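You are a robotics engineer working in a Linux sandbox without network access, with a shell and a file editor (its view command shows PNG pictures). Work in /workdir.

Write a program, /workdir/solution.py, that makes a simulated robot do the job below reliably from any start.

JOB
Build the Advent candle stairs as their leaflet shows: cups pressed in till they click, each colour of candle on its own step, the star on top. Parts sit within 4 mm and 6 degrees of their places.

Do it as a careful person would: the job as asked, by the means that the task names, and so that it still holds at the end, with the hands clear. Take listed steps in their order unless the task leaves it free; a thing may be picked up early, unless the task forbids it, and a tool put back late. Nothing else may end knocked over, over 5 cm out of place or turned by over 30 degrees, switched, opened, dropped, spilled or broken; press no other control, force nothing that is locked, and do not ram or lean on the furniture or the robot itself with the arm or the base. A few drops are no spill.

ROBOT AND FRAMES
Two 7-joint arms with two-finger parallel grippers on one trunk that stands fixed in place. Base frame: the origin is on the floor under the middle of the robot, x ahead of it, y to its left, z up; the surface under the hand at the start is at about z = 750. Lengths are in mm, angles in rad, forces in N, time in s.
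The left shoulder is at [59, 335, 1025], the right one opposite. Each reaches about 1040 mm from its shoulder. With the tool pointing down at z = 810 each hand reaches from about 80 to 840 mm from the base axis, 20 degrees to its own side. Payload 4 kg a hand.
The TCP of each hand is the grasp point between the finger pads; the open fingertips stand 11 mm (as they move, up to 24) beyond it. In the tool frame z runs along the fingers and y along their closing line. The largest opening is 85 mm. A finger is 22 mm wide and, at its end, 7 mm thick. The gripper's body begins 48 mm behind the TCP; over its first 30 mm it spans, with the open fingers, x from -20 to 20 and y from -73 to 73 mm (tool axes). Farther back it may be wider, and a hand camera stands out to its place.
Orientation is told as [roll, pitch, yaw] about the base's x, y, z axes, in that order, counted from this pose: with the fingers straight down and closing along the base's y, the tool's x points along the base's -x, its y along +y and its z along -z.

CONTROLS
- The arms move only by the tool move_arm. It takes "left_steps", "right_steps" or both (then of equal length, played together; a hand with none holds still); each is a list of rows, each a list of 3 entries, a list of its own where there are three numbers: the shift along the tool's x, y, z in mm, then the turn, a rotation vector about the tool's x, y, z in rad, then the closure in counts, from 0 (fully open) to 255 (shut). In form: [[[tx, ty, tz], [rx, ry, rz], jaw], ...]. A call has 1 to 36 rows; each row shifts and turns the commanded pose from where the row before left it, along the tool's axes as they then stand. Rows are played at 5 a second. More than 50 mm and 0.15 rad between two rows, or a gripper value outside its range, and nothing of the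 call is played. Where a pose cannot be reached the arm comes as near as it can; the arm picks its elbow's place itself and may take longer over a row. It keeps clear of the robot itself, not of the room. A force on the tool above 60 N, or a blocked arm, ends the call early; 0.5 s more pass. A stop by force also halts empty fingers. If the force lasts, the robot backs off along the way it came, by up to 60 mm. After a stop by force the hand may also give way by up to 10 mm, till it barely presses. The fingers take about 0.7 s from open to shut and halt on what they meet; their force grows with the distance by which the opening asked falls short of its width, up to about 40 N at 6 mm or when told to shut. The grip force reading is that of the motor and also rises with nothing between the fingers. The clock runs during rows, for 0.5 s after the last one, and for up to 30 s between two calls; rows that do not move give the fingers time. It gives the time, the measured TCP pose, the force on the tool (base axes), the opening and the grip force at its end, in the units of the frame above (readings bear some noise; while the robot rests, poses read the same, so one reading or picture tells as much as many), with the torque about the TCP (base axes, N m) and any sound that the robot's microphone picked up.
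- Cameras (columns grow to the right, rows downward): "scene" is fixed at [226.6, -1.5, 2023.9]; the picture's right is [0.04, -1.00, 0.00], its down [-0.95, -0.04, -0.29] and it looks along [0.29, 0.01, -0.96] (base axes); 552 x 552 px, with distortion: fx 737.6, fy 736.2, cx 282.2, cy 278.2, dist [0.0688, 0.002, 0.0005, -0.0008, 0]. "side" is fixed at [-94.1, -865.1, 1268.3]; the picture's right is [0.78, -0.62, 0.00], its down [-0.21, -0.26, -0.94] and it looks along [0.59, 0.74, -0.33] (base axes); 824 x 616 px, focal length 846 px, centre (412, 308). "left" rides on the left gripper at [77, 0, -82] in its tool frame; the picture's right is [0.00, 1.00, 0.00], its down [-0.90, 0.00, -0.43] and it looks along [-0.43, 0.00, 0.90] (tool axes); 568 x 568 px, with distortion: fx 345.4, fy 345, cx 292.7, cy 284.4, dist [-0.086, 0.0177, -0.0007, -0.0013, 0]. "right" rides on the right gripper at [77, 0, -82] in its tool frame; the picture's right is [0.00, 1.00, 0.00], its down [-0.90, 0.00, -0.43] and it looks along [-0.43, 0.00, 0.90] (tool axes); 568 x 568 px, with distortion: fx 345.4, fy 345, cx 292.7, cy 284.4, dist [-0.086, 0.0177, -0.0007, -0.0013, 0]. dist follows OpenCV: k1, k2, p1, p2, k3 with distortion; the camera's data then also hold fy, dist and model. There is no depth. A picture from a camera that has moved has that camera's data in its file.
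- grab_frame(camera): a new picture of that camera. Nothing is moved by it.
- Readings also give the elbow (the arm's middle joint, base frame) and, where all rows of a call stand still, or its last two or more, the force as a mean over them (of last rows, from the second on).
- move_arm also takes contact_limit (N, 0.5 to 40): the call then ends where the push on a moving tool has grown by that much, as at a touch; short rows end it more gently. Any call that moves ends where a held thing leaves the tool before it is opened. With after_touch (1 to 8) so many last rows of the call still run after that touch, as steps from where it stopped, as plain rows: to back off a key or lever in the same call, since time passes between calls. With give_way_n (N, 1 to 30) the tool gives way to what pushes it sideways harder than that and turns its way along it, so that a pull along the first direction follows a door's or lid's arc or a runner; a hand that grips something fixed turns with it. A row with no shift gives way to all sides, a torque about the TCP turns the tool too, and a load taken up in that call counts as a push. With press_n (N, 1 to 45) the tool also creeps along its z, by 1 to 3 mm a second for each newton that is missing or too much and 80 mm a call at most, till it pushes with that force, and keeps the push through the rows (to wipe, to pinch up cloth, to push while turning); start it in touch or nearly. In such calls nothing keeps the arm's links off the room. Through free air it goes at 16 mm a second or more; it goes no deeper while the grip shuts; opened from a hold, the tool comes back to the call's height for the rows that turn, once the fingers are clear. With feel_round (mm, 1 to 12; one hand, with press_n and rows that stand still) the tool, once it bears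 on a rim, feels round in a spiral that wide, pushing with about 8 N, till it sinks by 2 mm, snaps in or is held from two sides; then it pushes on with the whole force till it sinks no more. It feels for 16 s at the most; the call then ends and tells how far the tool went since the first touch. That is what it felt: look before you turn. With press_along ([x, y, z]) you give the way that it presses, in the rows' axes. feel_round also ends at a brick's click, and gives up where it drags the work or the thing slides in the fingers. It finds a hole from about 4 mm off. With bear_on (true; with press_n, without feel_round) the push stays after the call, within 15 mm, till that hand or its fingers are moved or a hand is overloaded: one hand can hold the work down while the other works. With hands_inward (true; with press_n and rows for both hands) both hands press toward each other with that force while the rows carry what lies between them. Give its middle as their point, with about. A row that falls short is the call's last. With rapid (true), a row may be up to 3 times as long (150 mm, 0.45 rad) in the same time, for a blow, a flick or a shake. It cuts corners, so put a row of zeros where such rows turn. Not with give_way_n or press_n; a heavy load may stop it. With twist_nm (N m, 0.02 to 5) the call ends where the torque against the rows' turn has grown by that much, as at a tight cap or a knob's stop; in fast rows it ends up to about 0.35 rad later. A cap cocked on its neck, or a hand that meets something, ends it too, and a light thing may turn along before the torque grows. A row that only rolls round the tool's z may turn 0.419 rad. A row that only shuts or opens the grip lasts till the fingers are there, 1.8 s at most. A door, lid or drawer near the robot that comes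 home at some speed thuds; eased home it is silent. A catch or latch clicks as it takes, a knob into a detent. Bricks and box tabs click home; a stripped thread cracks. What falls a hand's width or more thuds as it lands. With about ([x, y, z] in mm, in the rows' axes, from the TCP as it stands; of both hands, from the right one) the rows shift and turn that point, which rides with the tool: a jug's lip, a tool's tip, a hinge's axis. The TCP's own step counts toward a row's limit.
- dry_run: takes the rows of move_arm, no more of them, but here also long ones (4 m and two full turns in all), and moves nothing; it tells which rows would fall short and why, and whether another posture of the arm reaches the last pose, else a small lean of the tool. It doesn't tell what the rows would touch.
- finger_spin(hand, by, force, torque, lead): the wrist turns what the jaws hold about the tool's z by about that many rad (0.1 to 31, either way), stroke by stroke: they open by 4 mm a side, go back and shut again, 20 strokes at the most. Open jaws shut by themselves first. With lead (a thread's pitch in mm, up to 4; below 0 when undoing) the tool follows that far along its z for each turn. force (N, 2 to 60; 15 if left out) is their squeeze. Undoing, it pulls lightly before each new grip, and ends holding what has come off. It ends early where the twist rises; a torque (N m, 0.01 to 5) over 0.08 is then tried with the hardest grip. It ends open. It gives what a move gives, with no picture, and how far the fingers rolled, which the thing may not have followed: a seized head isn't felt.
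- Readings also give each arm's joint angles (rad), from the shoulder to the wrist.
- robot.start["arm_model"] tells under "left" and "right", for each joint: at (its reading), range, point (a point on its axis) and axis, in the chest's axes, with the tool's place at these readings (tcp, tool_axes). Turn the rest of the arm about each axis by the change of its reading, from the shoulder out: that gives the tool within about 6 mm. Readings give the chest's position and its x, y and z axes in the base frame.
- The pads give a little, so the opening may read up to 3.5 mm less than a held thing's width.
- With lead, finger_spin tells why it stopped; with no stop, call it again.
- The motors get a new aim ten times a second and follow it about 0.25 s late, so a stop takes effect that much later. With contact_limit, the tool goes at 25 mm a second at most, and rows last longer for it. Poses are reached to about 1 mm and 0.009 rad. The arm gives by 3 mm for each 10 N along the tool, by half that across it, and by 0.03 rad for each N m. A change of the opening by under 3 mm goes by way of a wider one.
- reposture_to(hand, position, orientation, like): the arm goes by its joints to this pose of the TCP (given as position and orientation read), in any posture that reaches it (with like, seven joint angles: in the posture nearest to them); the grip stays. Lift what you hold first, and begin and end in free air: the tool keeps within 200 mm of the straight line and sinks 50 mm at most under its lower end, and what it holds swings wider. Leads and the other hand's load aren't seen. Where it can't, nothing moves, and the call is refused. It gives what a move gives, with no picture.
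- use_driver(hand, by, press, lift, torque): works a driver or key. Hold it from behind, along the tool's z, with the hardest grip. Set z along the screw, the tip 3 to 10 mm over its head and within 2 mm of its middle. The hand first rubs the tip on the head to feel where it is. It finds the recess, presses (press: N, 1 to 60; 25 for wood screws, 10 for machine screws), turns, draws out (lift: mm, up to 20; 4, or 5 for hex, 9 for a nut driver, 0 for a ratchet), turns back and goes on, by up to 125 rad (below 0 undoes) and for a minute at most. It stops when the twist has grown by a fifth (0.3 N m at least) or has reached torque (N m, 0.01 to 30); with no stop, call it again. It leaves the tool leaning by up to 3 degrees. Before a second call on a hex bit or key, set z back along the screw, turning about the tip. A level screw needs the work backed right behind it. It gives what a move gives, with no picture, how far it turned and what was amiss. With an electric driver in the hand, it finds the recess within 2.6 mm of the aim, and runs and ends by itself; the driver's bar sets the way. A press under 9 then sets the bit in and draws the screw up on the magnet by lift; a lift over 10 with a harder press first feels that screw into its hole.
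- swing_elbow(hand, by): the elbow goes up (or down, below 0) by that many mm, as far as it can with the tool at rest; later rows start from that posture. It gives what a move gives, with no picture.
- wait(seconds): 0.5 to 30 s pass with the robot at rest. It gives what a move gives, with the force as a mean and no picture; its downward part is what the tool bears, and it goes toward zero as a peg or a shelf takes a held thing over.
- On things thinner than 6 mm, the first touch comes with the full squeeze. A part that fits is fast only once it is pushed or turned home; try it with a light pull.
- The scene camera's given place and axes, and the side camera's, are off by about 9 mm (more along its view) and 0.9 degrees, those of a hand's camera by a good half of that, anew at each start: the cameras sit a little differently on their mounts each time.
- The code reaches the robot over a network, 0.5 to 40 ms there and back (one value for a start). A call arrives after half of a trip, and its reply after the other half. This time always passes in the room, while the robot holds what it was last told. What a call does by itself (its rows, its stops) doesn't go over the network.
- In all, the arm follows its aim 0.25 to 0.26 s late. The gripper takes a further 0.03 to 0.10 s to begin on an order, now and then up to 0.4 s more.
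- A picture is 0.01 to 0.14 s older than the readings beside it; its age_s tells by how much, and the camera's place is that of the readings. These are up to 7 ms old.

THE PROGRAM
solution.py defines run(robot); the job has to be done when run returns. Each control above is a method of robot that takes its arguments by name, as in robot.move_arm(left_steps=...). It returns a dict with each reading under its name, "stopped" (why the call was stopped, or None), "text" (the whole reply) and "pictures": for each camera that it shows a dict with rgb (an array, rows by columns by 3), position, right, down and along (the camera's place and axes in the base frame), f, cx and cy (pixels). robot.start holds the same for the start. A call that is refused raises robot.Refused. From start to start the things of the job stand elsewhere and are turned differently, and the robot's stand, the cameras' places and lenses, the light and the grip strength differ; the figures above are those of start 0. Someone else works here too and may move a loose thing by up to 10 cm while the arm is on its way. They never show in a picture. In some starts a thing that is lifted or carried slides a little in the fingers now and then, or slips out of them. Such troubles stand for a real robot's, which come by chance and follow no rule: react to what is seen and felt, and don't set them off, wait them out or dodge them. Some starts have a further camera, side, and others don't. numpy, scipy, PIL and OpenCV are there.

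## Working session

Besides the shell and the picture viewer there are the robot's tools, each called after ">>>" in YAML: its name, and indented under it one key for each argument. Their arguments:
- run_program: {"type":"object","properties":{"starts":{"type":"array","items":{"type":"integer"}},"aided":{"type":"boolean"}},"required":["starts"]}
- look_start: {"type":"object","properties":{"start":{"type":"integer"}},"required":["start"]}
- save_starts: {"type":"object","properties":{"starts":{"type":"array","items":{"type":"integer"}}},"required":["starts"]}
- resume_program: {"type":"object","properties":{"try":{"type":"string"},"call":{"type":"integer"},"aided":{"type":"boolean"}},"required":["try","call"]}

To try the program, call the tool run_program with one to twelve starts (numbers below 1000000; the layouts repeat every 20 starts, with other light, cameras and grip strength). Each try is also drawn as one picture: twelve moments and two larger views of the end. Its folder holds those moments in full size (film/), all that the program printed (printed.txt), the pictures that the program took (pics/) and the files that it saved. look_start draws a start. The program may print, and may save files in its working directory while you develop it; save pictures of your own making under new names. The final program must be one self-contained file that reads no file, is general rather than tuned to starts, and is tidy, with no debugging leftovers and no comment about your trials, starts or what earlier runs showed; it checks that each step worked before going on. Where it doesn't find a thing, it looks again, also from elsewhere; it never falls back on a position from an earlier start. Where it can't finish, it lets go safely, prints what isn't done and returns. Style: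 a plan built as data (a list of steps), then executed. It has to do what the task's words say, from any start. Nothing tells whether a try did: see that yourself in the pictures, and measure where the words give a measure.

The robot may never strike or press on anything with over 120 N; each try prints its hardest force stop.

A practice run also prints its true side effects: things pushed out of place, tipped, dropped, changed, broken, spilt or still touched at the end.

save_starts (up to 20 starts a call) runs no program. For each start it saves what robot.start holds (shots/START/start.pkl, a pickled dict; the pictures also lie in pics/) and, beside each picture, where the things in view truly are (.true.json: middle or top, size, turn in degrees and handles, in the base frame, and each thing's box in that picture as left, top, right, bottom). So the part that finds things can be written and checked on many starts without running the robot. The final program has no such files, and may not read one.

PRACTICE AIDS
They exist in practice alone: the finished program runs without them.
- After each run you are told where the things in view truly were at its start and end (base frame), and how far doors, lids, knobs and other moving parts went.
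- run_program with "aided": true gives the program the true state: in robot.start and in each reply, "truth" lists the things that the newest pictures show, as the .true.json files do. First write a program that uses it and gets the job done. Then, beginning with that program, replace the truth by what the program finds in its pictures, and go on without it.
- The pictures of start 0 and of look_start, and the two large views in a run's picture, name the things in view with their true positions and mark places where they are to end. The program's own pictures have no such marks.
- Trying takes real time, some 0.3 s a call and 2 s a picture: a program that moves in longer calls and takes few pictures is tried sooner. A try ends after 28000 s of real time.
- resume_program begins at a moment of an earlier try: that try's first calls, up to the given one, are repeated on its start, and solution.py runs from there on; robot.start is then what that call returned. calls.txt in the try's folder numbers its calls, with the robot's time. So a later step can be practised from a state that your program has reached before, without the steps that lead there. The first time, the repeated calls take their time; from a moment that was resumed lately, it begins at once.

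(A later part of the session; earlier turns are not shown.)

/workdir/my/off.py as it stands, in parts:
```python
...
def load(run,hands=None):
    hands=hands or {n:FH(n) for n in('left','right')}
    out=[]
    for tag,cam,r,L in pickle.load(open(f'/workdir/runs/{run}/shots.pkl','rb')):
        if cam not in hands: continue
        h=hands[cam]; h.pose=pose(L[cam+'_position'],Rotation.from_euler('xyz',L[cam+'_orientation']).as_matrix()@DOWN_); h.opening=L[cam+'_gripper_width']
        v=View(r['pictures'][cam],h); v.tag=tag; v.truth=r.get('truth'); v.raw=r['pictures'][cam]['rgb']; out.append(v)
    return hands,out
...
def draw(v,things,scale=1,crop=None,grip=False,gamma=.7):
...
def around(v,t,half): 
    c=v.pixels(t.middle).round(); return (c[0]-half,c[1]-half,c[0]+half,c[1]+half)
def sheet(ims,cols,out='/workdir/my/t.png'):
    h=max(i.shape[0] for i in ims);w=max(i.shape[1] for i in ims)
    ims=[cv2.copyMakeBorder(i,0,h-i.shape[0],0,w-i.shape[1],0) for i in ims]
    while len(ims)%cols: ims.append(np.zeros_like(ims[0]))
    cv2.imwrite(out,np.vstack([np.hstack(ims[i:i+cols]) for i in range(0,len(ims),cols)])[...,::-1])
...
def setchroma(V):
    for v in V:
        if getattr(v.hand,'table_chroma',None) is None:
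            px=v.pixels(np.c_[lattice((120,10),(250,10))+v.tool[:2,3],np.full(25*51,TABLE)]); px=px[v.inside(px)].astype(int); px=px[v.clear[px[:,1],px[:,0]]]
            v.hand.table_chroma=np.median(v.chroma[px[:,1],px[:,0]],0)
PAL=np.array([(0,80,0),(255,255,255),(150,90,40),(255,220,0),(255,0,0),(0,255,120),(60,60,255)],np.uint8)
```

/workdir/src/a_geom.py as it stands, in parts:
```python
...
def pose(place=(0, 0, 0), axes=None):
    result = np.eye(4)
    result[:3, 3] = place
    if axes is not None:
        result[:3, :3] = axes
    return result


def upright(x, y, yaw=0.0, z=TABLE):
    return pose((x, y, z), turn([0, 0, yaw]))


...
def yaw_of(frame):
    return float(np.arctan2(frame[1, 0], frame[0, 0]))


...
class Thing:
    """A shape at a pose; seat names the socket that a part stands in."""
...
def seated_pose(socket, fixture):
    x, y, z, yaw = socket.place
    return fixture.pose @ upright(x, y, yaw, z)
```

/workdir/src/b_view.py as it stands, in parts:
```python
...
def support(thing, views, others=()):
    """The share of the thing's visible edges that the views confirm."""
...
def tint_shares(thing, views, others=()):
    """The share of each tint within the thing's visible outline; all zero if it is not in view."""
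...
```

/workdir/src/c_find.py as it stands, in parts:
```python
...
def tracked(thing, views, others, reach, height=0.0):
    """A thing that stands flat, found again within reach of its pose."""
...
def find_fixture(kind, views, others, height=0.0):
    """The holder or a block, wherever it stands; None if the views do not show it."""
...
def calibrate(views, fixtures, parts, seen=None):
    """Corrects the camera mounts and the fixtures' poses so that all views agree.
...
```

```bash
cd /workdir; cat src/c_find.py; cat my/off.py; cat my/t.py
```

```text
# ---------------------------------------------------------------- finding things

FIXTURES = {"holder": (240, 64, 48), "star block": (140, 72, 30), "candle block": (170, 60, 30),
            "cup block": (216, 56, 22)}
COLOURS = {"red": "red", "yellow": "gold", "green": "green", "blue": "blue"}
CELL = 4.0
GROUND = np.stack(np.meshgrid(np.arange(120, 940, CELL), np.arange(-720, 720, CELL), indexing="ij"), -1)
FLAT = np.array([1, 1, 0, 0, 0, 0.02])


def ground_maps(views, masks, z):
    """For each view its mask laid out on the ground grid at height z."""
    points = np.dstack([GROUND, np.full(GROUND.shape[:2], z)])
    return np.array([sample(np.asarray(mask, np.float32), view.pixels(points), 0) for view, mask in zip(views, masks)])


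def ground_share(views, masks, usable, z):
    """For each cell of the ground grid at height z, the share of the views of it in which the mask is set."""
    both = ground_maps(views, [np.dstack([mask & use, use]) for mask, use in zip(masks, usable)], z).sum(0)
    return both[..., 0] / (both[..., 1] + 0.2)


def peaks(scores, count, apart):
    """The best cells of a map, at least that many mm apart."""
    scores, found = scores.copy(), []
    while len(found) < count and scores.max() > 0:
        cell = np.unravel_index(scores.argmax(), scores.shape)
        found.append(cell)
        scores[np.linalg.norm(GROUND - GROUND[cell], axis=2) < apart] = 0
    return found


def tracked(thing, views, others, reach, height=0.0):
    """A thing that stands flat, found again within reach of its pose."""
    yaws = lattice((reach / 150, 0.025))[:, 0] if thing.kind != "cup" else [0]
    frames = [nudged(thing.pose, np.array([0, 0, 0, 0, 0, yaw])) for yaw in yaws]
    step = max(1.0, reach / 8)
    best = searched(thing, views, others, frames, lattice((reach, step), (reach, step), (0, 1)))[0]
    return refined(best, views, others, 2 * FLAT + [0, 0, height, 0, 0, 0], (5, 3, 2))


def find_fixture(kind, views, others, height=0.0):
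    """The holder or a block, wherever it stands; None if the views do not show it."""
    length, width, top = FIXTURES[kind]
    wood = ground_share(views, [view.tinted("wood") for view in views], [view.clear for view in views], TABLE + top)
    for other in others:
        wood[other.distance(np.c_[GROUND.reshape(-1, 2), np.full(wood.size, TABLE + 5)]).reshape(wood.shape) < 0] = 0
    offsets = lattice((140, CELL), (140, CELL)).reshape(71, 71, 2)
    yaws, scores = np.arange(24) * np.pi / 24, []
    for yaw in yaws:
        outside = (np.abs(offsets @ turn([0, 0, yaw])[:2, :2]) - [length / 2, width / 2]).max(2)
        inner, rim = outside < 0, (outside > 3) & (outside < 16)
        scores.append(cv2.filter2D(wood, -1, np.float32(inner / inner.sum() - rim / rim.sum())))
    best, merit = None, 0.45
    for cell in peaks(np.max(scores, 0) - 0.25, 5, 25):
        yaw = yaws[np.argmax([score[cell] for score in scores])]
        for flip in (0, np.pi) if kind in ("holder", "star block") else (0,):
            trial = tracked(Thing(kind, upright(*GROUND[cell], yaw + flip)), views, others, 14, height)
            trial_merit = support(trial, views, others)
            if trial_merit > merit:
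                best, merit = trial, trial_merit
        if merit > 0.62:
            break
    return best


def find_leaflets(views):
    """The leaflets, from the straight near edges of the large white areas."""
    white = ground_share(views, [view.tinted("white") for view in views], [view.clear for view in views], TABLE)
    pieces = cv2.connectedComponentsWithStats((white > 0.45).astype(np.uint8))
    large = np.isin(pieces[1], 1 + np.flatnonzero(pieces[2][1:, cv2.CC_STAT_AREA] > 300)) & (GROUND[..., 0] > 400)
    columns = np.flatnonzero(large.any(0))
    edge, leaflets = GROUND[large.argmax(0)[columns], columns], []
    while len(edge) > 20 and len(leaflets) < 4:
        lines = [(a, unit(b - a)) for a, b in zip(edge[::2], edge[16::2]) if abs(b[0] - a[0]) < 0.6 * (b[1] - a[1])]
        fits = [(np.abs((edge - a) @ [along[1], -along[0]]) < 4) & (np.abs((edge - a) @ along) < 300) for a, along in lines]
        on = max(fits, key=np.sum, default=np.zeros(len(edge), bool))
        if on.sum() < 20:
            break
        slope, offset = np.polyfit(edge[on, 1], edge[on, 0], 1)
        y = np.median(edge[on, 1])
        leaflet = Thing("leaflet", upright(offset + slope * y, y, np.arctan2(-1, -slope)))
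        frames = [nudged(leaflet.pose, np.r_[leaflet.pose[:3, 0] * slide, 0, 0, yaw])
                  for slide in np.arange(-160, 161, 40) for yaw in (-0.015, 0, 0.015)]
        shifts = lattice((20, 2), (6, 2), (0, 1)) @ leaflet.pose[:3, :3].T
        leaflet = refined(searched(leaflet, views, [], frames, shifts)[0], views, [], 3 * FLAT)
        if support(leaflet, views) > 0.25:
            leaflets.append(leaflet)
            on |= np.abs(apply(inverse(leaflet.pose), np.c_[edge, 0 * edge[:, 0]])[:, 0]) < 230
        edge = edge[~on]
    return leaflets


def find_clutter(views, known):
    """The outline of the table, and low obstacles for whatever else stands on it."""
    usable = [view.clear & ~view.covered(known, 3) for view in views]
    table = ground_maps(views, [view.tinted("table") & view.clear for view in views], TABLE + 10).max(0) > 0.5
    table = cv2.morphologyEx(table.astype(np.uint8), cv2.MORPH_OPEN, np.ones((7, 7), np.uint8)) > 0
    border = cv2.convexHull(np.float32(GROUND[table]))
    other = ground_share(views, [~view.tinted("table") for view in views], usable, TABLE + 10) > 0.8
    other &= cv2.erode(cv2.fillConvexPoly(np.zeros(other.shape, np.uint8), cv2.convexHull(cv2.findNonZero(
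        table.astype(np.uint8))), 1), np.ones((5, 5), np.uint8)) > 0
    count, pieces = cv2.connectedComponents(cv2.morphologyEx(other.astype(np.uint8), cv2.MORPH_OPEN, np.ones((4, 4))))
    clutter = []
    for piece in range(1, count):
        cells = GROUND[pieces == piece]
        for strip in np.array_split(cells, 1 + len(cells) // 300):
            corners = (cv2.convexHull(np.float32(strip))[:, 0] + lattice((2, 2), (2, 2))[:, None]).reshape(-1, 2)
            solid = np.vstack([np.c_[corners, np.full(len(corners), z)] for z in (TABLE, TABLE + 60)])
            clutter.append(Thing("clutter", pose(), shape=Shape([solid[ConvexHull(solid).vertices]])))
    return border, clutter


def tint_of(part):
    return {"cup": "gold", "star": "white"}.get(part.kind) or COLOURS[part.colour]


def evidence(part, views, others):
    """How well edges and colours bear out a part at its pose, from 0 to 1."""
    shares = tint_shares(part, views, others)
    needed = {"cup": 0.3, "candle": 0.3, "star": 0.12}[part.kind]
    colour = min(1.0, shares[tint_of(part)] / needed) * np.clip(1.3 - 3 * shares["table"], 0, 1)
    return colour * support(part, views, others)


def find_seated(socket, fixture, views, others):
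    """The part that stands in a socket, or None."""
    part = Thing(socket.kind, seated_pose(socket, fixture), seat=socket)
    if socket.kind == "candle":
        shares = tint_shares(part, views, others)
        part.colour = max(COLOURS, key=lambda colour: shares[COLOURS[colour]])
    if tint_shares(part, views, others)[tint_of(part)] < 0.08:
        return None
    part = refined(part, views, others, [0.5, 0.5, 0.5, 0.015, 0.015, 0], (3, 2))
    return part if evidence(part, views, others) > 0.3 else None


def colour_spots(part, views, known, count):
    """Places where the views agree on something of the part's colour that the known things do not explain."""
    masks, usable = [], []
    for view in views:
        alike = [thing for thing in known if thing.kind not in FIXTURES]
        mask = view.tinted(tint_of(part))
        if part.kind == "cup":
            mask = mask | (view.tinted("wood") & ~view.covered(known, 2))
        masks.append(mask)
        usable.append(view.clear & ~view.covered(alike, 2))
    heights = TABLE + np.arange(10, 110, 14)
    shares = np.array([ground_share(views, masks, usable, z) for z in heights]) ** 2
    shares = np.array([cv2.blur(share, (5, 5)) - 0.7 * cv2.blur(share, (21, 21)) for share in shares])
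    shares *= np.linspace(1, 0.7, len(heights))[:, None, None]
    return [np.r_[GROUND[cell], heights[shares[(slice(None), *cell)].argmax()]]
            for cell in peaks(shares.max(0) - 0.06, count, 34)]


RESTING_TILTS = {"cup": (0, 0.82, 1.87, np.pi), "candle": (0, np.pi / 2), "star": (np.pi / 2,)}


def resting(kind, tilt, azimuth, x, y, floor=TABLE):
    """The pose of a part that rests with that tilt, its middle over (x, y)."""
    axes = turn([0, 0, azimuth]) @ turn([0, tilt, 0])
    if kind == "star":
        axes = axes @ turn([0, 0, np.pi / 2])
    shape = SHAPES[kind]
    place = np.array([x, y, 0]) - axes @ shape.middle
    place[2] = floor - (np.vstack(shape.solids) @ axes[2]).min()
    return pose(place, axes)


def find_resting(part, spot, views, known):
    """The part near the spot, in the best of the ways in which it can rest on a level surface."""
    column = np.c_[np.tile(spot[:2], (50, 1)), TABLE + 2 * np.arange(50)]
    floors = {TABLE} | {float(column[thing.distance(column) < 0.1, 2].max(initial=TABLE))
                        for thing in known if thing.kind in FIXTURES}
    count, reach = (16, 8) if part.kind == "cup" else (48, 32)
    trials = []
    for floor, tilt in itertools.product(floors, RESTING_TILTS[part.kind]):
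        azimuths = np.arange(count if np.sin(tilt) > 0.1 else 1) * 2 * np.pi / count
        frames = [resting(part.kind, tilt, azimuth, *spot[:2], floor) for azimuth in azimuths]
        shifts = lattice((reach, 2), (reach, 2), (0, 1))
        for trial in searched(part, views, known, frames, shifts, keep=3):
            trials.append(refined(trial, views, known, [2, 2, 0, 0, 0, 0.15 * np.sin(tilt)], (4, 3, 2)))
    return max(trials, key=lambda trial: evidence(trial, views, known))


def find_leaning(part, spot, views, known):
    """The part near the spot in any attitude; this needs close views from several sides."""
    frames = []
    for tilt in np.arange(0, 2.4, 0.26):
        count = 1 + int(22 * np.sin(tilt))
        rolls = (-0.6, 0, 0.6, np.pi / 2) if part.kind == "star" else (0,)
        for azimuth, roll in itertools.product(np.arange(count) * 2 * np.pi / count, rolls):
            axes = resting(part.kind, tilt, azimuth, 0, 0)[:3, :3] @ turn([0, 0, roll])
            frames.append(pose(spot - axes @ part.shape.middle, axes))
    size, step = (8, 2.6) if part.kind == "cup" else (16, 4)
    trials = searched(part, views, known, frames, lattice(*[(size, step)] * 3), keep=10)
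    trials = [refined(trial, views, known, [5, 5, 5, 0.2, 0.2, 0.2], (12, 8, 6, 4, 3, 2)) for trial in trials]
    return max(trials, key=lambda trial: evidence(trial, views, known))


def calibrate(views, fixtures, parts, seen=None):
    """Corrects the camera mounts and the fixtures' poses so that all views agree.

    seen, if given, holds the first fixture as each view shows it alone and guides the first step.
    """
    hands = list(dict.fromkeys(view.hand for view in views))
    spread = np.r_[np.tile([5, 5, 5, 0.01, 0.01, 0.01], len(hands)), np.tile([6, 6, 0.04], len(fixtures))]

    def unpack(values):
        mounts = values[:6 * len(hands)].reshape(-1, 6)
        moves = values[6 * len(hands):].reshape(-1, 3)
        return ({hand: hand.mount @ pose(m[:3], turn(m[3:])) for hand, m in zip(hands, mounts)},
                [f.at(nudged(f.pose, np.r_[m[:2], 0, 0, 0, m[2]])) for f, m in zip(fixtures, moves)])

    def arrange(values):
        mounts, moved = unpack(values)
        return [(view, view.given @ mounts[view.hand], thing, [other for other in moved if other is not thing] + parts)
                for view in views for thing in moved]

    def disagreement(values):
        mounts, moved = unpack(values * spread)
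        corners = np.vstack([rectangle(x, 48, 64, z) for x, z in STEPS])
        return np.concatenate([values] + [
            (view.project(apply(inverse(view.given @ mounts[view.hand]) @ moved[0].pose, corners))
             - view.pixels(apply(alone.pose, corners))).ravel() for view, alone in zip(views, seen)])

    if seen:
        values = least_squares(disagreement, np.zeros(len(spread)), loss="soft_l1", f_scale=2).x * spread
    else:
        values = fit_edges(arrange, spread, (6, 4, 3, 2, 2))
    mounts, moved = unpack(values)
    for hand in hands:
        hand.mount = mounts[hand]
    return moved
import sys,pickle,json,glob,time,os
import numpy as np
np.set_printoptions(precision=2,suppress=True,linewidth=170)
for f in sorted(glob.glob('/workdir/src/*.py')): exec(compile(open(f).read(),f,'exec'))
DOWN_=np.diag([-1.,1.,-1.])
class FH:
    def __init__(s,n): s.name=n; s.mount=np.eye(4)
def load(run,hands=None):
    hands=hands or {n:FH(n) for n in('left','right')}
    out=[]
    for tag,cam,r,L in pickle.load(open(f'/workdir/runs/{run}/shots.pkl','rb')):
        if cam not in hands: continue
        h=hands[cam]; h.pose=pose(L[cam+'_position'],Rotation.from_euler('xyz',L[cam+'_orientation']).as_matrix()@DOWN_); h.opening=L[cam+'_gripper_width']
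        v=View(r['pictures'][cam],h); v.tag=tag; v.truth=r.get('truth'); v.raw=r['pictures'][cam]['rgb']; out.append(v)
    return hands,out
KIND={'stepped holder':('holder',0),'cup block':('cup block',0),'candle block':('candle block',90),'star block':('star block',90),'candle cup':('cup',0),'advent candle':('candle',0),'wooden star':('star',0)}
def true_things(T):
    out=[]
    for t in T:
        if t['name'] in KIND and t['tilt']<5:
            k,o=KIND[t['name']]; out.append(Thing(k,upright(*t['centre'][:2],np.radians(t['yaw']+o),t['centre'][2]-t['size'][2]/2)))
    return out
def start_truth(s):
    T=[]
    for c in('scene','left','right','side'):
        for t in json.load(open(f'/workdir/shots/{s%20}/pics/000_{c}.true.json'))['things']:
            if not any(u['name']==t['name'] and u['centre']==t['centre'] for u in T): T.append(t)
    return T
def draw(v,things,scale=1,crop=None,grip=False,gamma=.7):
    im=cv2.resize((255*(np.clip(v.rgb,0,255)/255.)**gamma).astype(np.uint8),None,fx=scale,fy=scale,interpolation=cv2.INTER_CUBIC)
    for t in things:
        _,px,_=v.contour(t,[o for o in things if o is not t])
        for p in px: cv2.circle(im,tuple(np.round(((p+.5)*scale-.5)*8).astype(int)),6,(255,0,255),-1,cv2.LINE_AA,3)
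    if grip:
        for s in v.gripper.shape.solids:
            cv2.polylines(im,[cv2.convexHull(((v.pixels(apply(v.tool,s))+.5)*scale).astype(np.int32))],True,(0,255,255),1)
    if crop is not None:
        x0,y0,x1,y1=[int(c*scale) for c in crop]; P=int(400*scale); im=cv2.copyMakeBorder(im,P,P,P,P,0)[y0+P:y1+P,x0+P:x1+P].copy()
    return im
def around(v,t,half): 
    c=v.pixels(t.middle).round(); return (c[0]-half,c[1]-half,c[0]+half,c[1]+half)
def sheet(ims,cols,out='/workdir/my/t.png'):
    h=max(i.shape[0] for i in ims);w=max(i.shape[1] for i in ims)
    ims=[cv2.copyMakeBorder(i,0,h-i.shape[0],0,w-i.shape[1],0) for i in ims]
    while len(ims)%cols: ims.append(np.zeros_like(ims[0]))
    cv2.imwrite(out,np.vstack([np.hstack(ims[i:i+cols]) for i in range(0,len(ims),cols)])[...,::-1])
def label(im,s): cv2.putText(im,s,(3,13),0,.45,(255,255,0),1); return im
def bundle(hands,views,things,others=(),reaches=(14,10,6,4,3,2,2),dz=False):
    names=list(hands)
    def unpack(x):
        mounts={n:hands[n].mount@pose(x[6*i:6*i+3],turn(x[6*i+3:6*i+6])) for i,n in enumerate(names)}
        o=6*len(names)
        return mounts,[t.at(nudged(t.pose,[x[o+3*i],x[o+3*i+1],0,0,0,x[o+3*i+2]])) for i,t in enumerate(things)]
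    def arrange(x):
        m,ts=unpack(x)
        return [(v,v.given@m[v.hand.name],t,[u for u in ts if u is not t]+list(others)) for v in views for t in ts]
    x=fit_edges(arrange,[4,4,4,.01,.01,.01]*len(names)+[3,3,.03]*len(things),reaches)
    m,ts=unpack(x)
    for n in names: hands[n].mount=m[n]
    return ts
def setchroma(V):
    for v in V:
        if getattr(v.hand,'table_chroma',None) is None:
            px=v.pixels(np.c_[lattice((120,10),(250,10))+v.tool[:2,3],np.full(25*51,TABLE)]); px=px[v.inside(px)].astype(int); px=px[v.clear[px[:,1],px[:,0]]]
            v.hand.table_chroma=np.median(v.chroma[px[:,1],px[:,0]],0)
PAL=np.array([(0,80,0),(255,255,255),(150,90,40),(255,220,0),(255,0,0),(0,255,120),(60,60,255)],np.uint8)
exec(open('my/off.py').read())
ims=[]
for s in (1,2,3,4,5,6):
    t0=time.time()
    hands,V=load(f'004_start{s}'); setchroma(V)
    S=[v for v in V if v.tag=='survey']; C=[v for v in V if v.tag=='cal']
    T=true_things(start_truth(s))
    hs=[find_fixture('holder',[v],[],5) for v in S[2:]]
    print(s,[None if h is None else round(support(h,[v]),2) for h,v in zip(hs,S[2:])],round(time.time()-t0,1))
    h=[h for h in hs if h][0]; h=h.at(upright(*h.pose[:2,3],yaw_of(h.pose)))
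    seen=[tracked(h,[v],[],24,8) for v in S+C]; print('  ',np.array([support(t,[v]) for t,v in zip(seen,S+C)]))
    h=calibrate(S+C,[h],[],seen); h=calibrate(S+C,h,[])
    print('  ',np.array([support(h[0],[v]) for v in S+C]),[hd.mount[:3,3] for hd in hands.values()],round(time.time()-t0,1))
    F=h
    for k in list(FIXTURES)[1:]:
        f=find_fixture(k,S,F); F=F+[f]
    print('   fix',[(round(support(f,S),2),round(min([np.linalg.norm(f.middle-t.middle) for t in T if t.kind==f.kind],default=-1),1)) for f in F],round(time.time()-t0,1))
    L=find_leaflets(S); print('   leaf',[(l.pose[:2,3],round(np.degrees(yaw_of(l.pose))),round(support(l,S),2)) for l in L],round(time.time()-t0,1))
    P=[]
    for so in SOCKETS:
        p=find_seated(so,[f for f in F if f.kind==so.fixture][0],S,F+P)
        if p: P.append(p)
    print('   seated',[(p.seat.fixture[:6],p.colour or p.kind,round(evidence(p,S,F+[q for q in P if q is not p]),2)) for p in P],round(time.time()-t0,1))
    cup=Thing('cup',pose()); out=[]
    for spot in colour_spots(cup,S,F+L+P,7):
        c=find_resting(cup,spot,S,F+L+P); e=evidence(c,S,F+P); out.append((spot.tolist(),round(c.tilt,1),round(e,2),round(min(np.linalg.norm(c.middle-t.middle) for t in T if t.kind=='cup'),1)))
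        if e>.35: P.append(c)
    print('   cups',str(out).replace('np.float64',''),round(time.time()-t0,1))
    b,cl=find_clutter(S,F+L+P); print('   clutter',len(cl),round(time.time()-t0,1))
    if s in(2,6):
        v=S[3]; im=draw(v,F+L+P); 
        for c in cl: cv2.polylines(im,[cv2.convexHull(v.pixels(c.shape.solids[0]).astype(np.int32))],True,(0,255,255),1)
        ims+=[im,PAL[v.tints]]
sheet(ims,2)
```

```bash
cd /workdir; cat solution.py; cat my/base.py
```

```text
import numpy as np, cv2, pickle, time
from scipy.spatial.transform import Rotation as Rot
DOWN=np.diag([-1.,1.,-1.])
def ori(rpy): return Rot.from_euler('xyz',rpy).as_matrix()@DOWN
def jaw_for(w): return int(np.clip(np.interp(w,[0.4,9,25.1,45.2,65,85.3],[255,230,180,120,60,0]),0,255))
STATE={}
class H:
    def __init__(s,robot,name,jaw=0):
        s.r=robot; s.n=name; STATE['last']=robot.start; s.jaw=jaw
    @property
    def p(s): return np.array(STATE['last'][s.n+'_position'],float)
    @property
    def R(s): return ori(STATE['last'][s.n+'_orientation'])
    def go(s,p=None,R=None,step=45,jaw=None,still=0,show=False,quiet=False,**kw):
        p=s.p if p is None else np.array(p,float); R=s.R if R is None else R
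        jaw=s.jaw if jaw is None else jaw
        rv=Rot.from_matrix(s.R.T@R).as_rotvec()
        n=int(max(1,np.ceil(np.linalg.norm(p-s.p)/step),np.ceil(np.linalg.norm(rv)/0.14)))
        rows=[];Rc=s.R
        for i in range(n):
            rows.append([(Rc.T@((p-s.p)/n)).tolist(),(rv/n).tolist(),jaw]); Rc=Rc@Rot.from_rotvec(rv/n).as_matrix()
        rows+=[[[0,0,0],[0,0,0],jaw]]*still
        L=STATE['last']=s.r.move_arm(**{s.n+'_steps':rows},**kw)
        s.jaw=jaw;n=s.n
        extra=[l for l in L['text'].split('\n') if not l.startswith(('left_','right_','chest','t:','left joints','right joints'))]
        extra=[e for e in extra if "as much as was asked" not in e and e!="heard: snap"]
        if not quiet or extra: print(f"{n[0]} {L['t']} aim {np.round(p,1)} got {L[n+'_position']} {L[n+'_orientation']} F{L[n+'_wrist_force']} T{L[n+'_torque']} w{L[n+'_gripper_width']} g{L[n+'_finger_force']}",[e[:130] for e in extra])
        return L
    def fine(s,p,R=None,**kw):
        R=s.R if R is None else R
        s.go(p,R,quiet=True,**kw)
        for i in range(3):
            if np.linalg.norm(s.p-p)<0.35: break
            s.go(p,R,quiet=True)
        print(' fine',i,np.round(s.p-p,1))
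SHOTS=[]
def shot(robot,cam,tag=''):
    r=robot.grab_frame(camera=cam)
    SHOTS.append((tag,cam,r,{k:v for k,v in STATE['last'].items() if k not in('pictures','truth','text')})); return r
def dump(): pickle.dump(SHOTS,open('shots.pkl','wb'))
def truth(r,name,near=None):
    T=[t for t in r['truth'] if t['name']==name]
    if near is not None: T=sorted(T,key=lambda t:np.linalg.norm(np.array(t['centre'][:2])-near[:2]))[:1]
    return [(t['centre'],t['yaw'],t['tilt'],t['foot_top_z']) for t in T]
import itertools
SH={'left':np.array([59,335,1025.]),'right':np.array([59,-335,1025.])}
def Z(p,z): return np.array([p[0],p[1],z],float)
def run(robot):
    Hs={'left':H(robot,'left'),'right':H(robot,'right')}
    sg={'left':1,'right':-1}
    seen={}
    def note(r,where):
        for t in r['truth']:
            same=[k for k in seen if k[0]==t['name']]
            c=np.array(t['centre'])
            n={'candle cup':4,'advent candle':4}.get(t['name'],1)
            if t['name'] not in('candle cup','advent candle','wooden star','stepped holder','candle block','star block','cup block'): continue
            d=[np.linalg.norm(np.array(seen[k]['centre'])-c) for k in same]
            if d and min(d)<4: continue
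            if len(same)<n: seen[(t['name'],len(same))]=t; continue
            if where: print('  CHANGE',where,t['name'],t['centre'],t['yaw'],t['tilt'],'t',STATE['last']['t'])
    note(robot.start,None)
    def park(n): Hs[n].go([360,sg[n]*400,1100],ori([0,0,sg[n]*0.5]),quiet=True)
    for p in ([400,230,1120],[520,150,1100]):
        for n in Hs: Hs[n].go([p[0],sg[n]*p[1],p[2]],ori([0,0,0]),quiet=True,still=1)
        for n in Hs: note(shot(robot,n,'survey'),'survey')
    hold=seen[('stepped holder',0)]
    c=Z(hold['centre'],0); hy=np.radians(hold['yaw']); u=np.array([np.cos(hy),np.sin(hy),0])
    park('right')
    for n in Hs:
        for yaw,off,z in((0,[-10,60],980),(1.0,[-50,70],930),(2.0,[-60,70],950)):
            Hs[n].go([c[0]+off[0],c[1]+sg[n]*off[1],z],ori([0,0,sg[n]*yaw]),quiet=True,still=1); note(shot(robot,n,'cal'),'cal')
        Hs[n].go(Z(Hs[n].p,1020),quiet=True); park(n)
    note(shot(robot,'scene','scene'),'scene')
    def reach(n,p): return np.linalg.norm(p+[0,0,309.5]-SH[n])
    step=lambda i,z: c+u*48*(i-2)+[0,0,z]
    cups=[k for k in seen if k[0]=='candle cup' and seen[k]['tilt']<5]
    cups.sort(key=lambda k:np.dot(seen[k]['centre'],u))
    cand=[k for k in seen if k[0]=='advent candle']; cand.sort(key=lambda k:np.dot(seen[k]['centre'],u))
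    jobs=[(k,i,790,774+12*i+28,40) for i,k in enumerate(cups)]+[(k,i,835,778+12*i+77,40) for i,k in enumerate(cand[:len(cups)])]+[(('wooden star',0),4,838,880,30)]
    cur=None
    for k,i,zg,zp,w in jobs:
        t=seen[k]; p=Z(t['centre'],zg); q=step(i,zp)
        n=min(Hs,key=lambda n:max(reach(n,Z(p,zg+70)),reach(n,Z(q,zp+30))))
        if max(reach(n,Z(p,zg+70)),reach(n,Z(q,zp+30)))>725: print('skip',k); continue
        if cur not in(None,n): park(cur)
        cur=n;h=Hs[n]
        fold=lambda a:(a-sg[n]*np.pi/2+np.pi/2)%np.pi-np.pi/2+sg[n]*np.pi/2
        yp=fold(hy)
        yg=fold(np.radians(t['yaw'])) if k[0]!='candle cup' else sg[n]*0.8
        if k[0]=='wooden star' and n=='left': pass
        zc=880 if k[0]=='candle cup' else 985
        h.go(Z(p,960),ori([0,0,yg]),jaw=jaw_for(w),quiet=True)
        h.go(Z(p,zg+50),ori([0,0,yg]),quiet=True)
        r=shot(robot,n,'pre '+k[0]); note(r,'pre')
        tt=min([x for x in r['truth'] if x['name']==k[0]],key=lambda x:np.linalg.norm(np.array(x['centre'][:2])-p[:2]),default=None)
        if tt is None or np.linalg.norm(np.array(tt['centre'][:2])-p[:2])>3: print('MOVED',k,p,tt); h.go(Z(p,985),quiet=True); continue
        h.go(p+[0,0,25],ori([0,0,yg]),quiet=True);h.go(p,ori([0,0,yg]),quiet=True,contact_limit=5)
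        r=h.go(jaw=255,still=2,quiet=True)
        def rel(r):
            x=min([x for x in r['truth'] if x['name']==k[0]],key=lambda x:np.linalg.norm(np.array(x['centre'])-h.p))
            return np.round(h.R.T@(np.array(x['centre'])-h.p),0).tolist(),x['tilt'],x['centre']
        a=rel(r); g=(r[n+'_gripper_width'],r[n+'_finger_force'])
        lost=False
        for nm,pp,yy in(('lift',Z(p,zc),yg),('carry',Z(q,zc),yp),('lower',Z(q,zp+26),yp)):
            r=h.go(pp,ori([0,0,yy]),quiet=True)
            if r[n+'_gripper_width']<8 or r['stopped']:
                print('LOST in',nm,k,h.p,'from',p,'w',r[n+'_gripper_width'],rel(r)); robot.wait(seconds=3); r=shot(robot,n,'lost'); print('   ends',rel(r)); r=shot(robot,'scene','lost'); print('   ends',rel(r)); lost=True;break
        if lost: h.go(Z(h.p,985),jaw=0,quiet=True); continue
        r=shot(robot,n,'held '+k[0]); b=rel(r)
        print(k,n,'grip',g,a[:2],'->',b[:2],'SLID' if np.linalg.norm(np.array(a[0])-b[0])>2 or abs(a[1]-b[1])>2 else '')
        off=Z(q,0)-Z(b[2],0)
        h.go(h.p+off+[0,0,-2],ori([0,0,yp]),quiet=True)
        r=h.go(h.p+[0,0,-45],quiet=True,step=3,contact_limit=20 if k[0]=='candle cup' else 8)
        print('    end',rel(r), r[n+'_wrist_force'])
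        r=h.go(jaw=jaw_for(w),still=2,quiet=True); 
        x=min([x for x in r['truth'] if x['name']==k[0]],key=lambda x:np.linalg.norm(np.array(x['centre'])-h.p)); seen[k]=x
        h.go(Z(h.p,985),quiet=True)
    note(shot(robot,'scene','end'),'end')
    dump()
import numpy as np, cv2, pickle, time
from scipy.spatial.transform import Rotation as Rot
DOWN=np.diag([-1.,1.,-1.])
def ori(rpy): return Rot.from_euler('xyz',rpy).as_matrix()@DOWN
def jaw_for(w): return int(np.clip(np.interp(w,[0.4,9,25.1,45.2,65,85.3],[255,230,180,120,60,0]),0,255))
STATE={}
class H:
    def __init__(s,robot,name,jaw=0):
        s.r=robot; s.n=name; STATE['last']=robot.start; s.jaw=jaw
    @property
    def p(s): return np.array(STATE['last'][s.n+'_position'],float)
    @property
    def R(s): return ori(STATE['last'][s.n+'_orientation'])
    def go(s,p=None,R=None,step=45,jaw=None,still=0,show=False,quiet=False,**kw):
        p=s.p if p is None else np.array(p,float); R=s.R if R is None else R
        jaw=s.jaw if jaw is None else jaw
        rv=Rot.from_matrix(s.R.T@R).as_rotvec()
        n=int(max(1,np.ceil(np.linalg.norm(p-s.p)/step),np.ceil(np.linalg.norm(rv)/0.14)))
        rows=[];Rc=s.R
        for i in range(n):
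            rows.append([(Rc.T@((p-s.p)/n)).tolist(),(rv/n).tolist(),jaw]); Rc=Rc@Rot.from_rotvec(rv/n).as_matrix()
        rows+=[[[0,0,0],[0,0,0],jaw]]*still
        L=STATE['last']=s.r.move_arm(**{s.n+'_steps':rows},**kw)
        s.jaw=jaw;n=s.n
        extra=[l for l in L['text'].split('\n') if not l.startswith(('left_','right_','chest','t:','left joints','right joints'))]
        if not quiet or extra: print(f"{n[0]} {L['t']} aim {np.round(p,1)} got {L[n+'_position']} {L[n+'_orientation']} F{L[n+'_wrist_force']} T{L[n+'_torque']} w{L[n+'_gripper_width']} g{L[n+'_finger_force']}",[e[:130] for e in extra])
        return L
    def fine(s,p,R=None,**kw):
        R=s.R if R is None else R
        s.go(p,R,quiet=True,**kw)
        for i in range(3):
            if np.linalg.norm(s.p-p)<0.35: break
            s.go(p,R,quiet=True)
        print(' fine',i,np.round(s.p-p,1))
SHOTS=[]
def shot(robot,cam,tag=''):
    r=robot.grab_frame(camera=cam)
    SHOTS.append((tag,cam,r,{k:v for k,v in STATE['last'].items() if k not in('pictures','truth','text')})); return r
def dump(): pickle.dump(SHOTS,open('shots.pkl','wb'))
def truth(r,name,near=None):
    T=[t for t in r['truth'] if t['name']==name]
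    if near is not None: T=sorted(T,key=lambda t:np.linalg.norm(np.array(t['centre'][:2])-near[:2]))[:1]
    return [(t['centre'],t['yaw'],t['tilt'],t['foot_top_z']) for t in T]
```

View /workdir/start0/pics/000_scene.png

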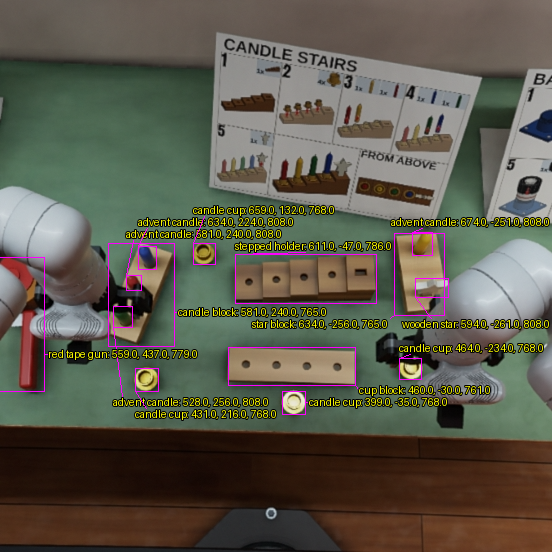

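View /workdir/start0/pics/000_side.png

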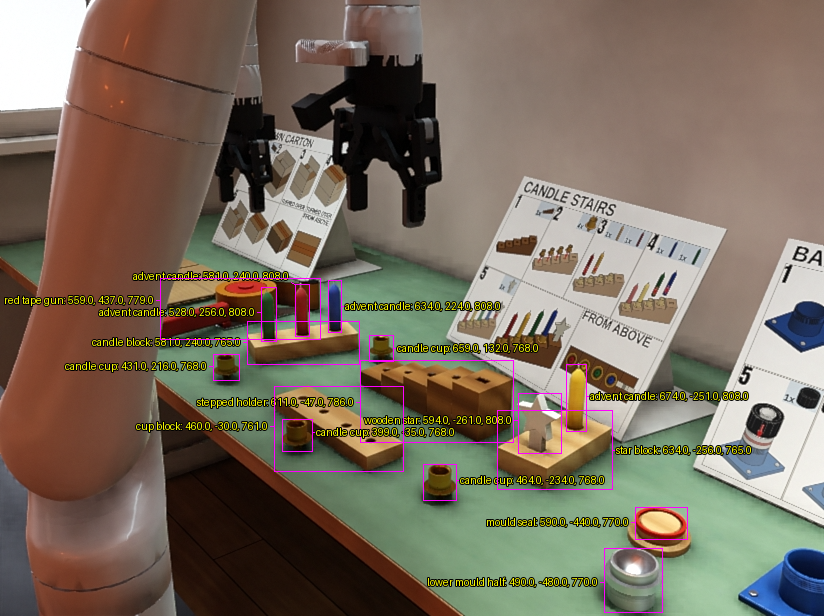

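```bash
cd /workdir; python3 -c "
import pickle,json
s=pickle.load(open('shots/0/start.pkl','rb'))
print(s.keys()); print(json.dumps(s['arm_model'])[:2500]); print(s['text'][:1500] if 'text' in s else '')
"; cat runs/004_start4/printed.txt | head -30; head -20 runs/004_start4/calls.txt | cut -c1-250
```

```text
dict_keys(['stopped', 'text', 't', 'left_position', 'left_orientation', 'left_wrist_force', 'left_torque', 'left_gripper_width', 'left_finger_force', 'left_joint angles', 'left_elbow', 'right_position', 'right_orientation', 'right_wrist_force', 'right_torque', 'right_gripper_width', 'right_finger_force', 'right_joint angles', 'right_elbow', 'chest position', 'chest axes', 'pictures', 'arm_model'])
{"left": {"at": [-0.13404, 0.37804, -0.48084, 1.54741, 0.18029, 1.26013, 2.76827], "range": [[-3.05433, 3.05433], [-2.19911, 2.19911], [-3.05433, 3.05433], [0.03491, 2.53073], [-3.05433, 3.05433], [-2.04204, 2.04204], [-3.05433, 3.05433]], "point": [[60.0, 330.0, -128.4], [59.3, 335.3, 0.0], [135.4, 352.0, 195.5], [210.4, 356.4, 392.1], [393.3, 278.1, 329.6], [487.1, 241.2, 297.2], [487.1, 241.0, 129.7]], "axis": [[0.0, 0.0, -1.0], [-0.1336, 0.991, 0.0], [0.3658, 0.0493, 0.9294], [0.3076, 0.9361, -0.1708], [0.8867, -0.3471, -0.3054], [0.3645, 0.9312, 0.0], [0.0003, -0.0001, -1.0]], "slides": [false, false, false, false, false, false, false], "tcp": [487.1, 241.0, -12.3], "tool_axes": [[-1.0, -0.0002, -0.0003], [-0.0002, 1.0, -0.0001], [0.0003, -0.0001, -1.0]]}, "right": {"at": [-0.44419, 0.31172, -1.07774, 1.52646, 0.27489, 1.46625, 2.49949], "range": [[-3.05433, 3.05433], [-2.19911, 2.19911], [-3.05433, 3.05433], [0.03491, 2.53073], [-3.05433, 3.05433], [-2.04204, 2.04204], [-3.05433, 3.05433]], "point": [[60.0, -330.0, -128.4], [57.7, -334.9, 0.0], [113.2, -368.3, 200.2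], [167.9, -391.0, 402.2], [330.5, -261.9, 382.5], [414.8, -198.7, 371.6], [414.9, -198.4, 204.1]], "axis": [[0.0, 0.0, 1.0], [0.4298, 0.9029, 0.0], [-0.2769, 0.1318, -0.9518], [-0.5537, 0.7877, 0.2701], [-0.7968, -0.5954, 0.1028], [-0.5986, 0.8011, 0.0001], [-0.0012, -0.001, 1.0]], "slides": [false, false, false, false, false, false, false], "tcp": [415.1, -198.2, 62.1], "tool_axes": [[-1.0, 0.0005, -0.0012], [0.0005, 1.0, 0.001], [0.0012, 0.001, -1.0]]}}
t: 0.0
left_position: [487.3, 241.1, 1012.7]
left_orientation: [0.0, 0.0, 0.0]
left_wrist_force: [0.6, -0.1, -0.6]
left_torque: [-0.04, -0.01, 0.01]
left_gripper_width: 85.3
left_finger_force: 0.1
left_joint angles: [-0.134, 0.379, -0.482, 1.548, 0.18, 1.26, 2.768]
left_elbow: [209.0, 353.8, 1415.3]
right_position: [415.2, -198.2, 1086.9]
right_orientation: [0.002, -0.002, 0.0]
right_wrist_force: [-0.7, 0.4, -0.8]
right_torque: [0.04, -0.01, 0.0]
right_gripper_width: 85.4
right_finger_force: 0.1
right_joint angles: [-0.445, 0.312, -1.079, 1.527, 0.276, 1.466, 2.499]
right_elbow: [164.6, -391.9, 1428.2]
chest position: [-0.1, -0.0, 1024.7]
chest axes: [[1.0, 0.0, 0.0], [0.0, 1.0, 0.0], [0.0, 0.0, 1.0]]
('candle cup', 0) left grip (25.5, 27.4) ([-2.0, -0.0, 22.0], 0) -> ([-2.0, 0.0, 22.0], 0) 
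    end ([-2.0, -0.0, 22.0], 0, [569.0, 82.0, 780.0]) [0.7, -1.2, 0.9]
('candle cup', 2) left grip (25.9, 27.9) ([-0.0, -0.0, 22.0], 0) -> ([-1.0, 0.0, 22.0], 0) 
    end ([-0.0, -0.0, 22.0], 0, [547.0, 39.0, 792.0]) [-0.5, 0.1, 1.4]
LOST in lift ('candle cup', 3) [ 339.7 -220.9  881.8] from [ 341. -221.  790.] w 5.4 ([5.0, 10.0, 115.0], 38, [344.0, -210.0, 767.0])
   ends ([6.0, 12.0, 116.0], 47, [345.0, -208.0, 766.0])
   ends ([6.0, 12.0, 116.0], 47, [345.0, -208.0, 766.0])
  CHANGE pre candle cup [345.0, -208.0, 766.0] 172.0 47 t 81.8
('candle cup', 1) right grip (25.2, 27.9) ([2.0, 0.0, 22.0], 0) -> ([2.0, 0.0, 22.0], 0) 
    end ([1.0, 0.0, 22.0], 0, [502.0, -46.0, 816.0]) [0.1, 1.8, 0.9]
  CHANGE pre candle cup [345.0, -208.0, 766.0] 172.0 47 t 104.0
('advent candle', 3) left grip (19.8, 27.6) ([3.0, 0.0, 27.0], 0) -> ([2.0, 1.0, 27.0], 0) 
    end ([2.0, -0.0, 27.0], 0, [569.0, 81.0, 828.0]) [-0.4, -0.1, -0.9]
  CHANGE pre candle cup [345.0, -208.0, 766.0] 172.0 47 t 120.9
('advent candle', 0) left grip (19.8, 27.7) ([0.0, 0.0, 28.0], 1) -> ([0.0, -0.0, 29.0], 1) 
    end ([-0.0, 0.0, 29.0], 1, [547.0, 40.0, 840.0]) [-0.1, -1.8, -0.1]
  CHANGE pre candle cup [345.0, -208.0, 766.0] 172.0 47 t 142.7
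('advent candle', 2) right grip (20.1, 28.0) ([2.0, 0.0, 26.0], 1) -> ([2.0, 0.0, 28.0], 1) 
    end ([2.0, -0.0, 27.0], 0, [525.0, -5.0, 848.0]) [0.0, 0.8, 0.3]
  CHANGE pre candle cup [345.0, -208.0, 766.0] 172.0 47 t 162.7
('advent candle', 1) right grip (19.9, 27.6) ([-1.0, 1.0, 25.0], 0) -> ([-1.0, 0.0, 25.0], 0) 
    end ([-1.0, -0.0, 26.0], 0, [502.0, -45.0, 864.0]) [0.2, -1.6, 0.4]
  CHANGE pre candle cup [345.0, -208.0, 766.0] 172.0 47 t 180.1
('wooden star', 0) right grip (11.7, 27.5) ([-1.0, 0.0, 31.0], 1) -> ([-1.0, -0.0, 31.0], 1) 
    end ([-0.0, -0.0, 31.0], 0, [479.0, -88.0, 850.0]) [0.0, 1.5, 1.2]
  CHANGE end candle cup [345.0, -208.0, 766.0] 172.0 47 t 195.1
1 1.3 s move_arm
2 2.8 s move_arm
3 2.8 s grab_frame
4 2.9 s grab_frame
5 4.6 s move_arm
6 6.1 s move_arm
7 6.2 s grab_frame
8 6.2 s grab_frame
9 8.4 s move_arm
10 9.9 s move_arm
11 9.9 s grab_frame
12 12.3 s move_arm
13 12.3 s grab_frame
14 14.7 s move_arm
15 14.7 s grab_frame
16 15.7 s move_arm
17 18.4 s move_arm
18 21.1 s move_arm
19 21.1 s grab_frame
20 23.4 s move_arm
```

```bash
cd /workdir; cat > my/t2.py <<'E'
exec(open('my/off.py').read())
hands,V=load('004_start6'); setchroma(V)
S=[v for v in V if v.tag=='survey']; C=[v for v in V if v.tag=='cal']
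h=find_fixture('holder',[S[2]],[],5); h=h.at(upright(*h.pose[:2,3],yaw_of(h.pose)))
seen=[tracked(h,[v],[],24,8) for v in S+C]
h=calibrate(S+C,[h],[],seen); F=calibrate(S+C,h,[])
f=find_fixture('candle block',S,F)
ims=[]
for so in SOCKETS:
    if so.fixture=='candle block':
        p=Thing('candle',seated_pose(so,f),'green'); print(p.pose[:3,3],{k:round(float(x),2) for k,x in tint_shares(p,S,F+[f]).items()},support(p,S,[f]))
        if abs(p.pose[0,3]-328)<10:
            for v in S: ims.append(draw(v,[p,f],2,around(v,p,60)))
            for v in S:
                x0,y0,x1,y1=[int(c) for c in around(v,p,60)]; ims.append(cv2.resize(cv2.copyMakeBorder(PAL[v.tints],400,400,400,400,0)[y0+400:y1+400,x0+400:x1+400],None,fx=2,fy=2,interpolation=0))
print([ (v.hand.name,v.hand.table_chroma) for v in S[:2]])
sheet(ims,4)
E
python3 my/t2.py
```

```text
[433.21 204.25 758.  ] {'table': 0.0, 'white': 0.15, 'wood': 0.14, 'gold': 0.0, 'red': 0.0, 'green': 0.0, 'blue': 0.69} 0.6201312035194481
[380.88 221.17 758.  ] {'table': 0.0, 'white': 0.0, 'wood': 0.14, 'gold': 0.0, 'red': 0.83, 'green': 0.0, 'blue': 0.0} 0.5705689111301083
[328.55 238.1  758.  ] {'table': 0.04, 'white': 0.0, 'wood': 0.3, 'gold': 0.11, 'red': 0.0, 'green': 0.5, 'blue': 0.0} 0.0
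[('left', array([-0.46, -0.09], dtype=float32)), ('right', array([-0.18, -0.24], dtype=float32))]
```

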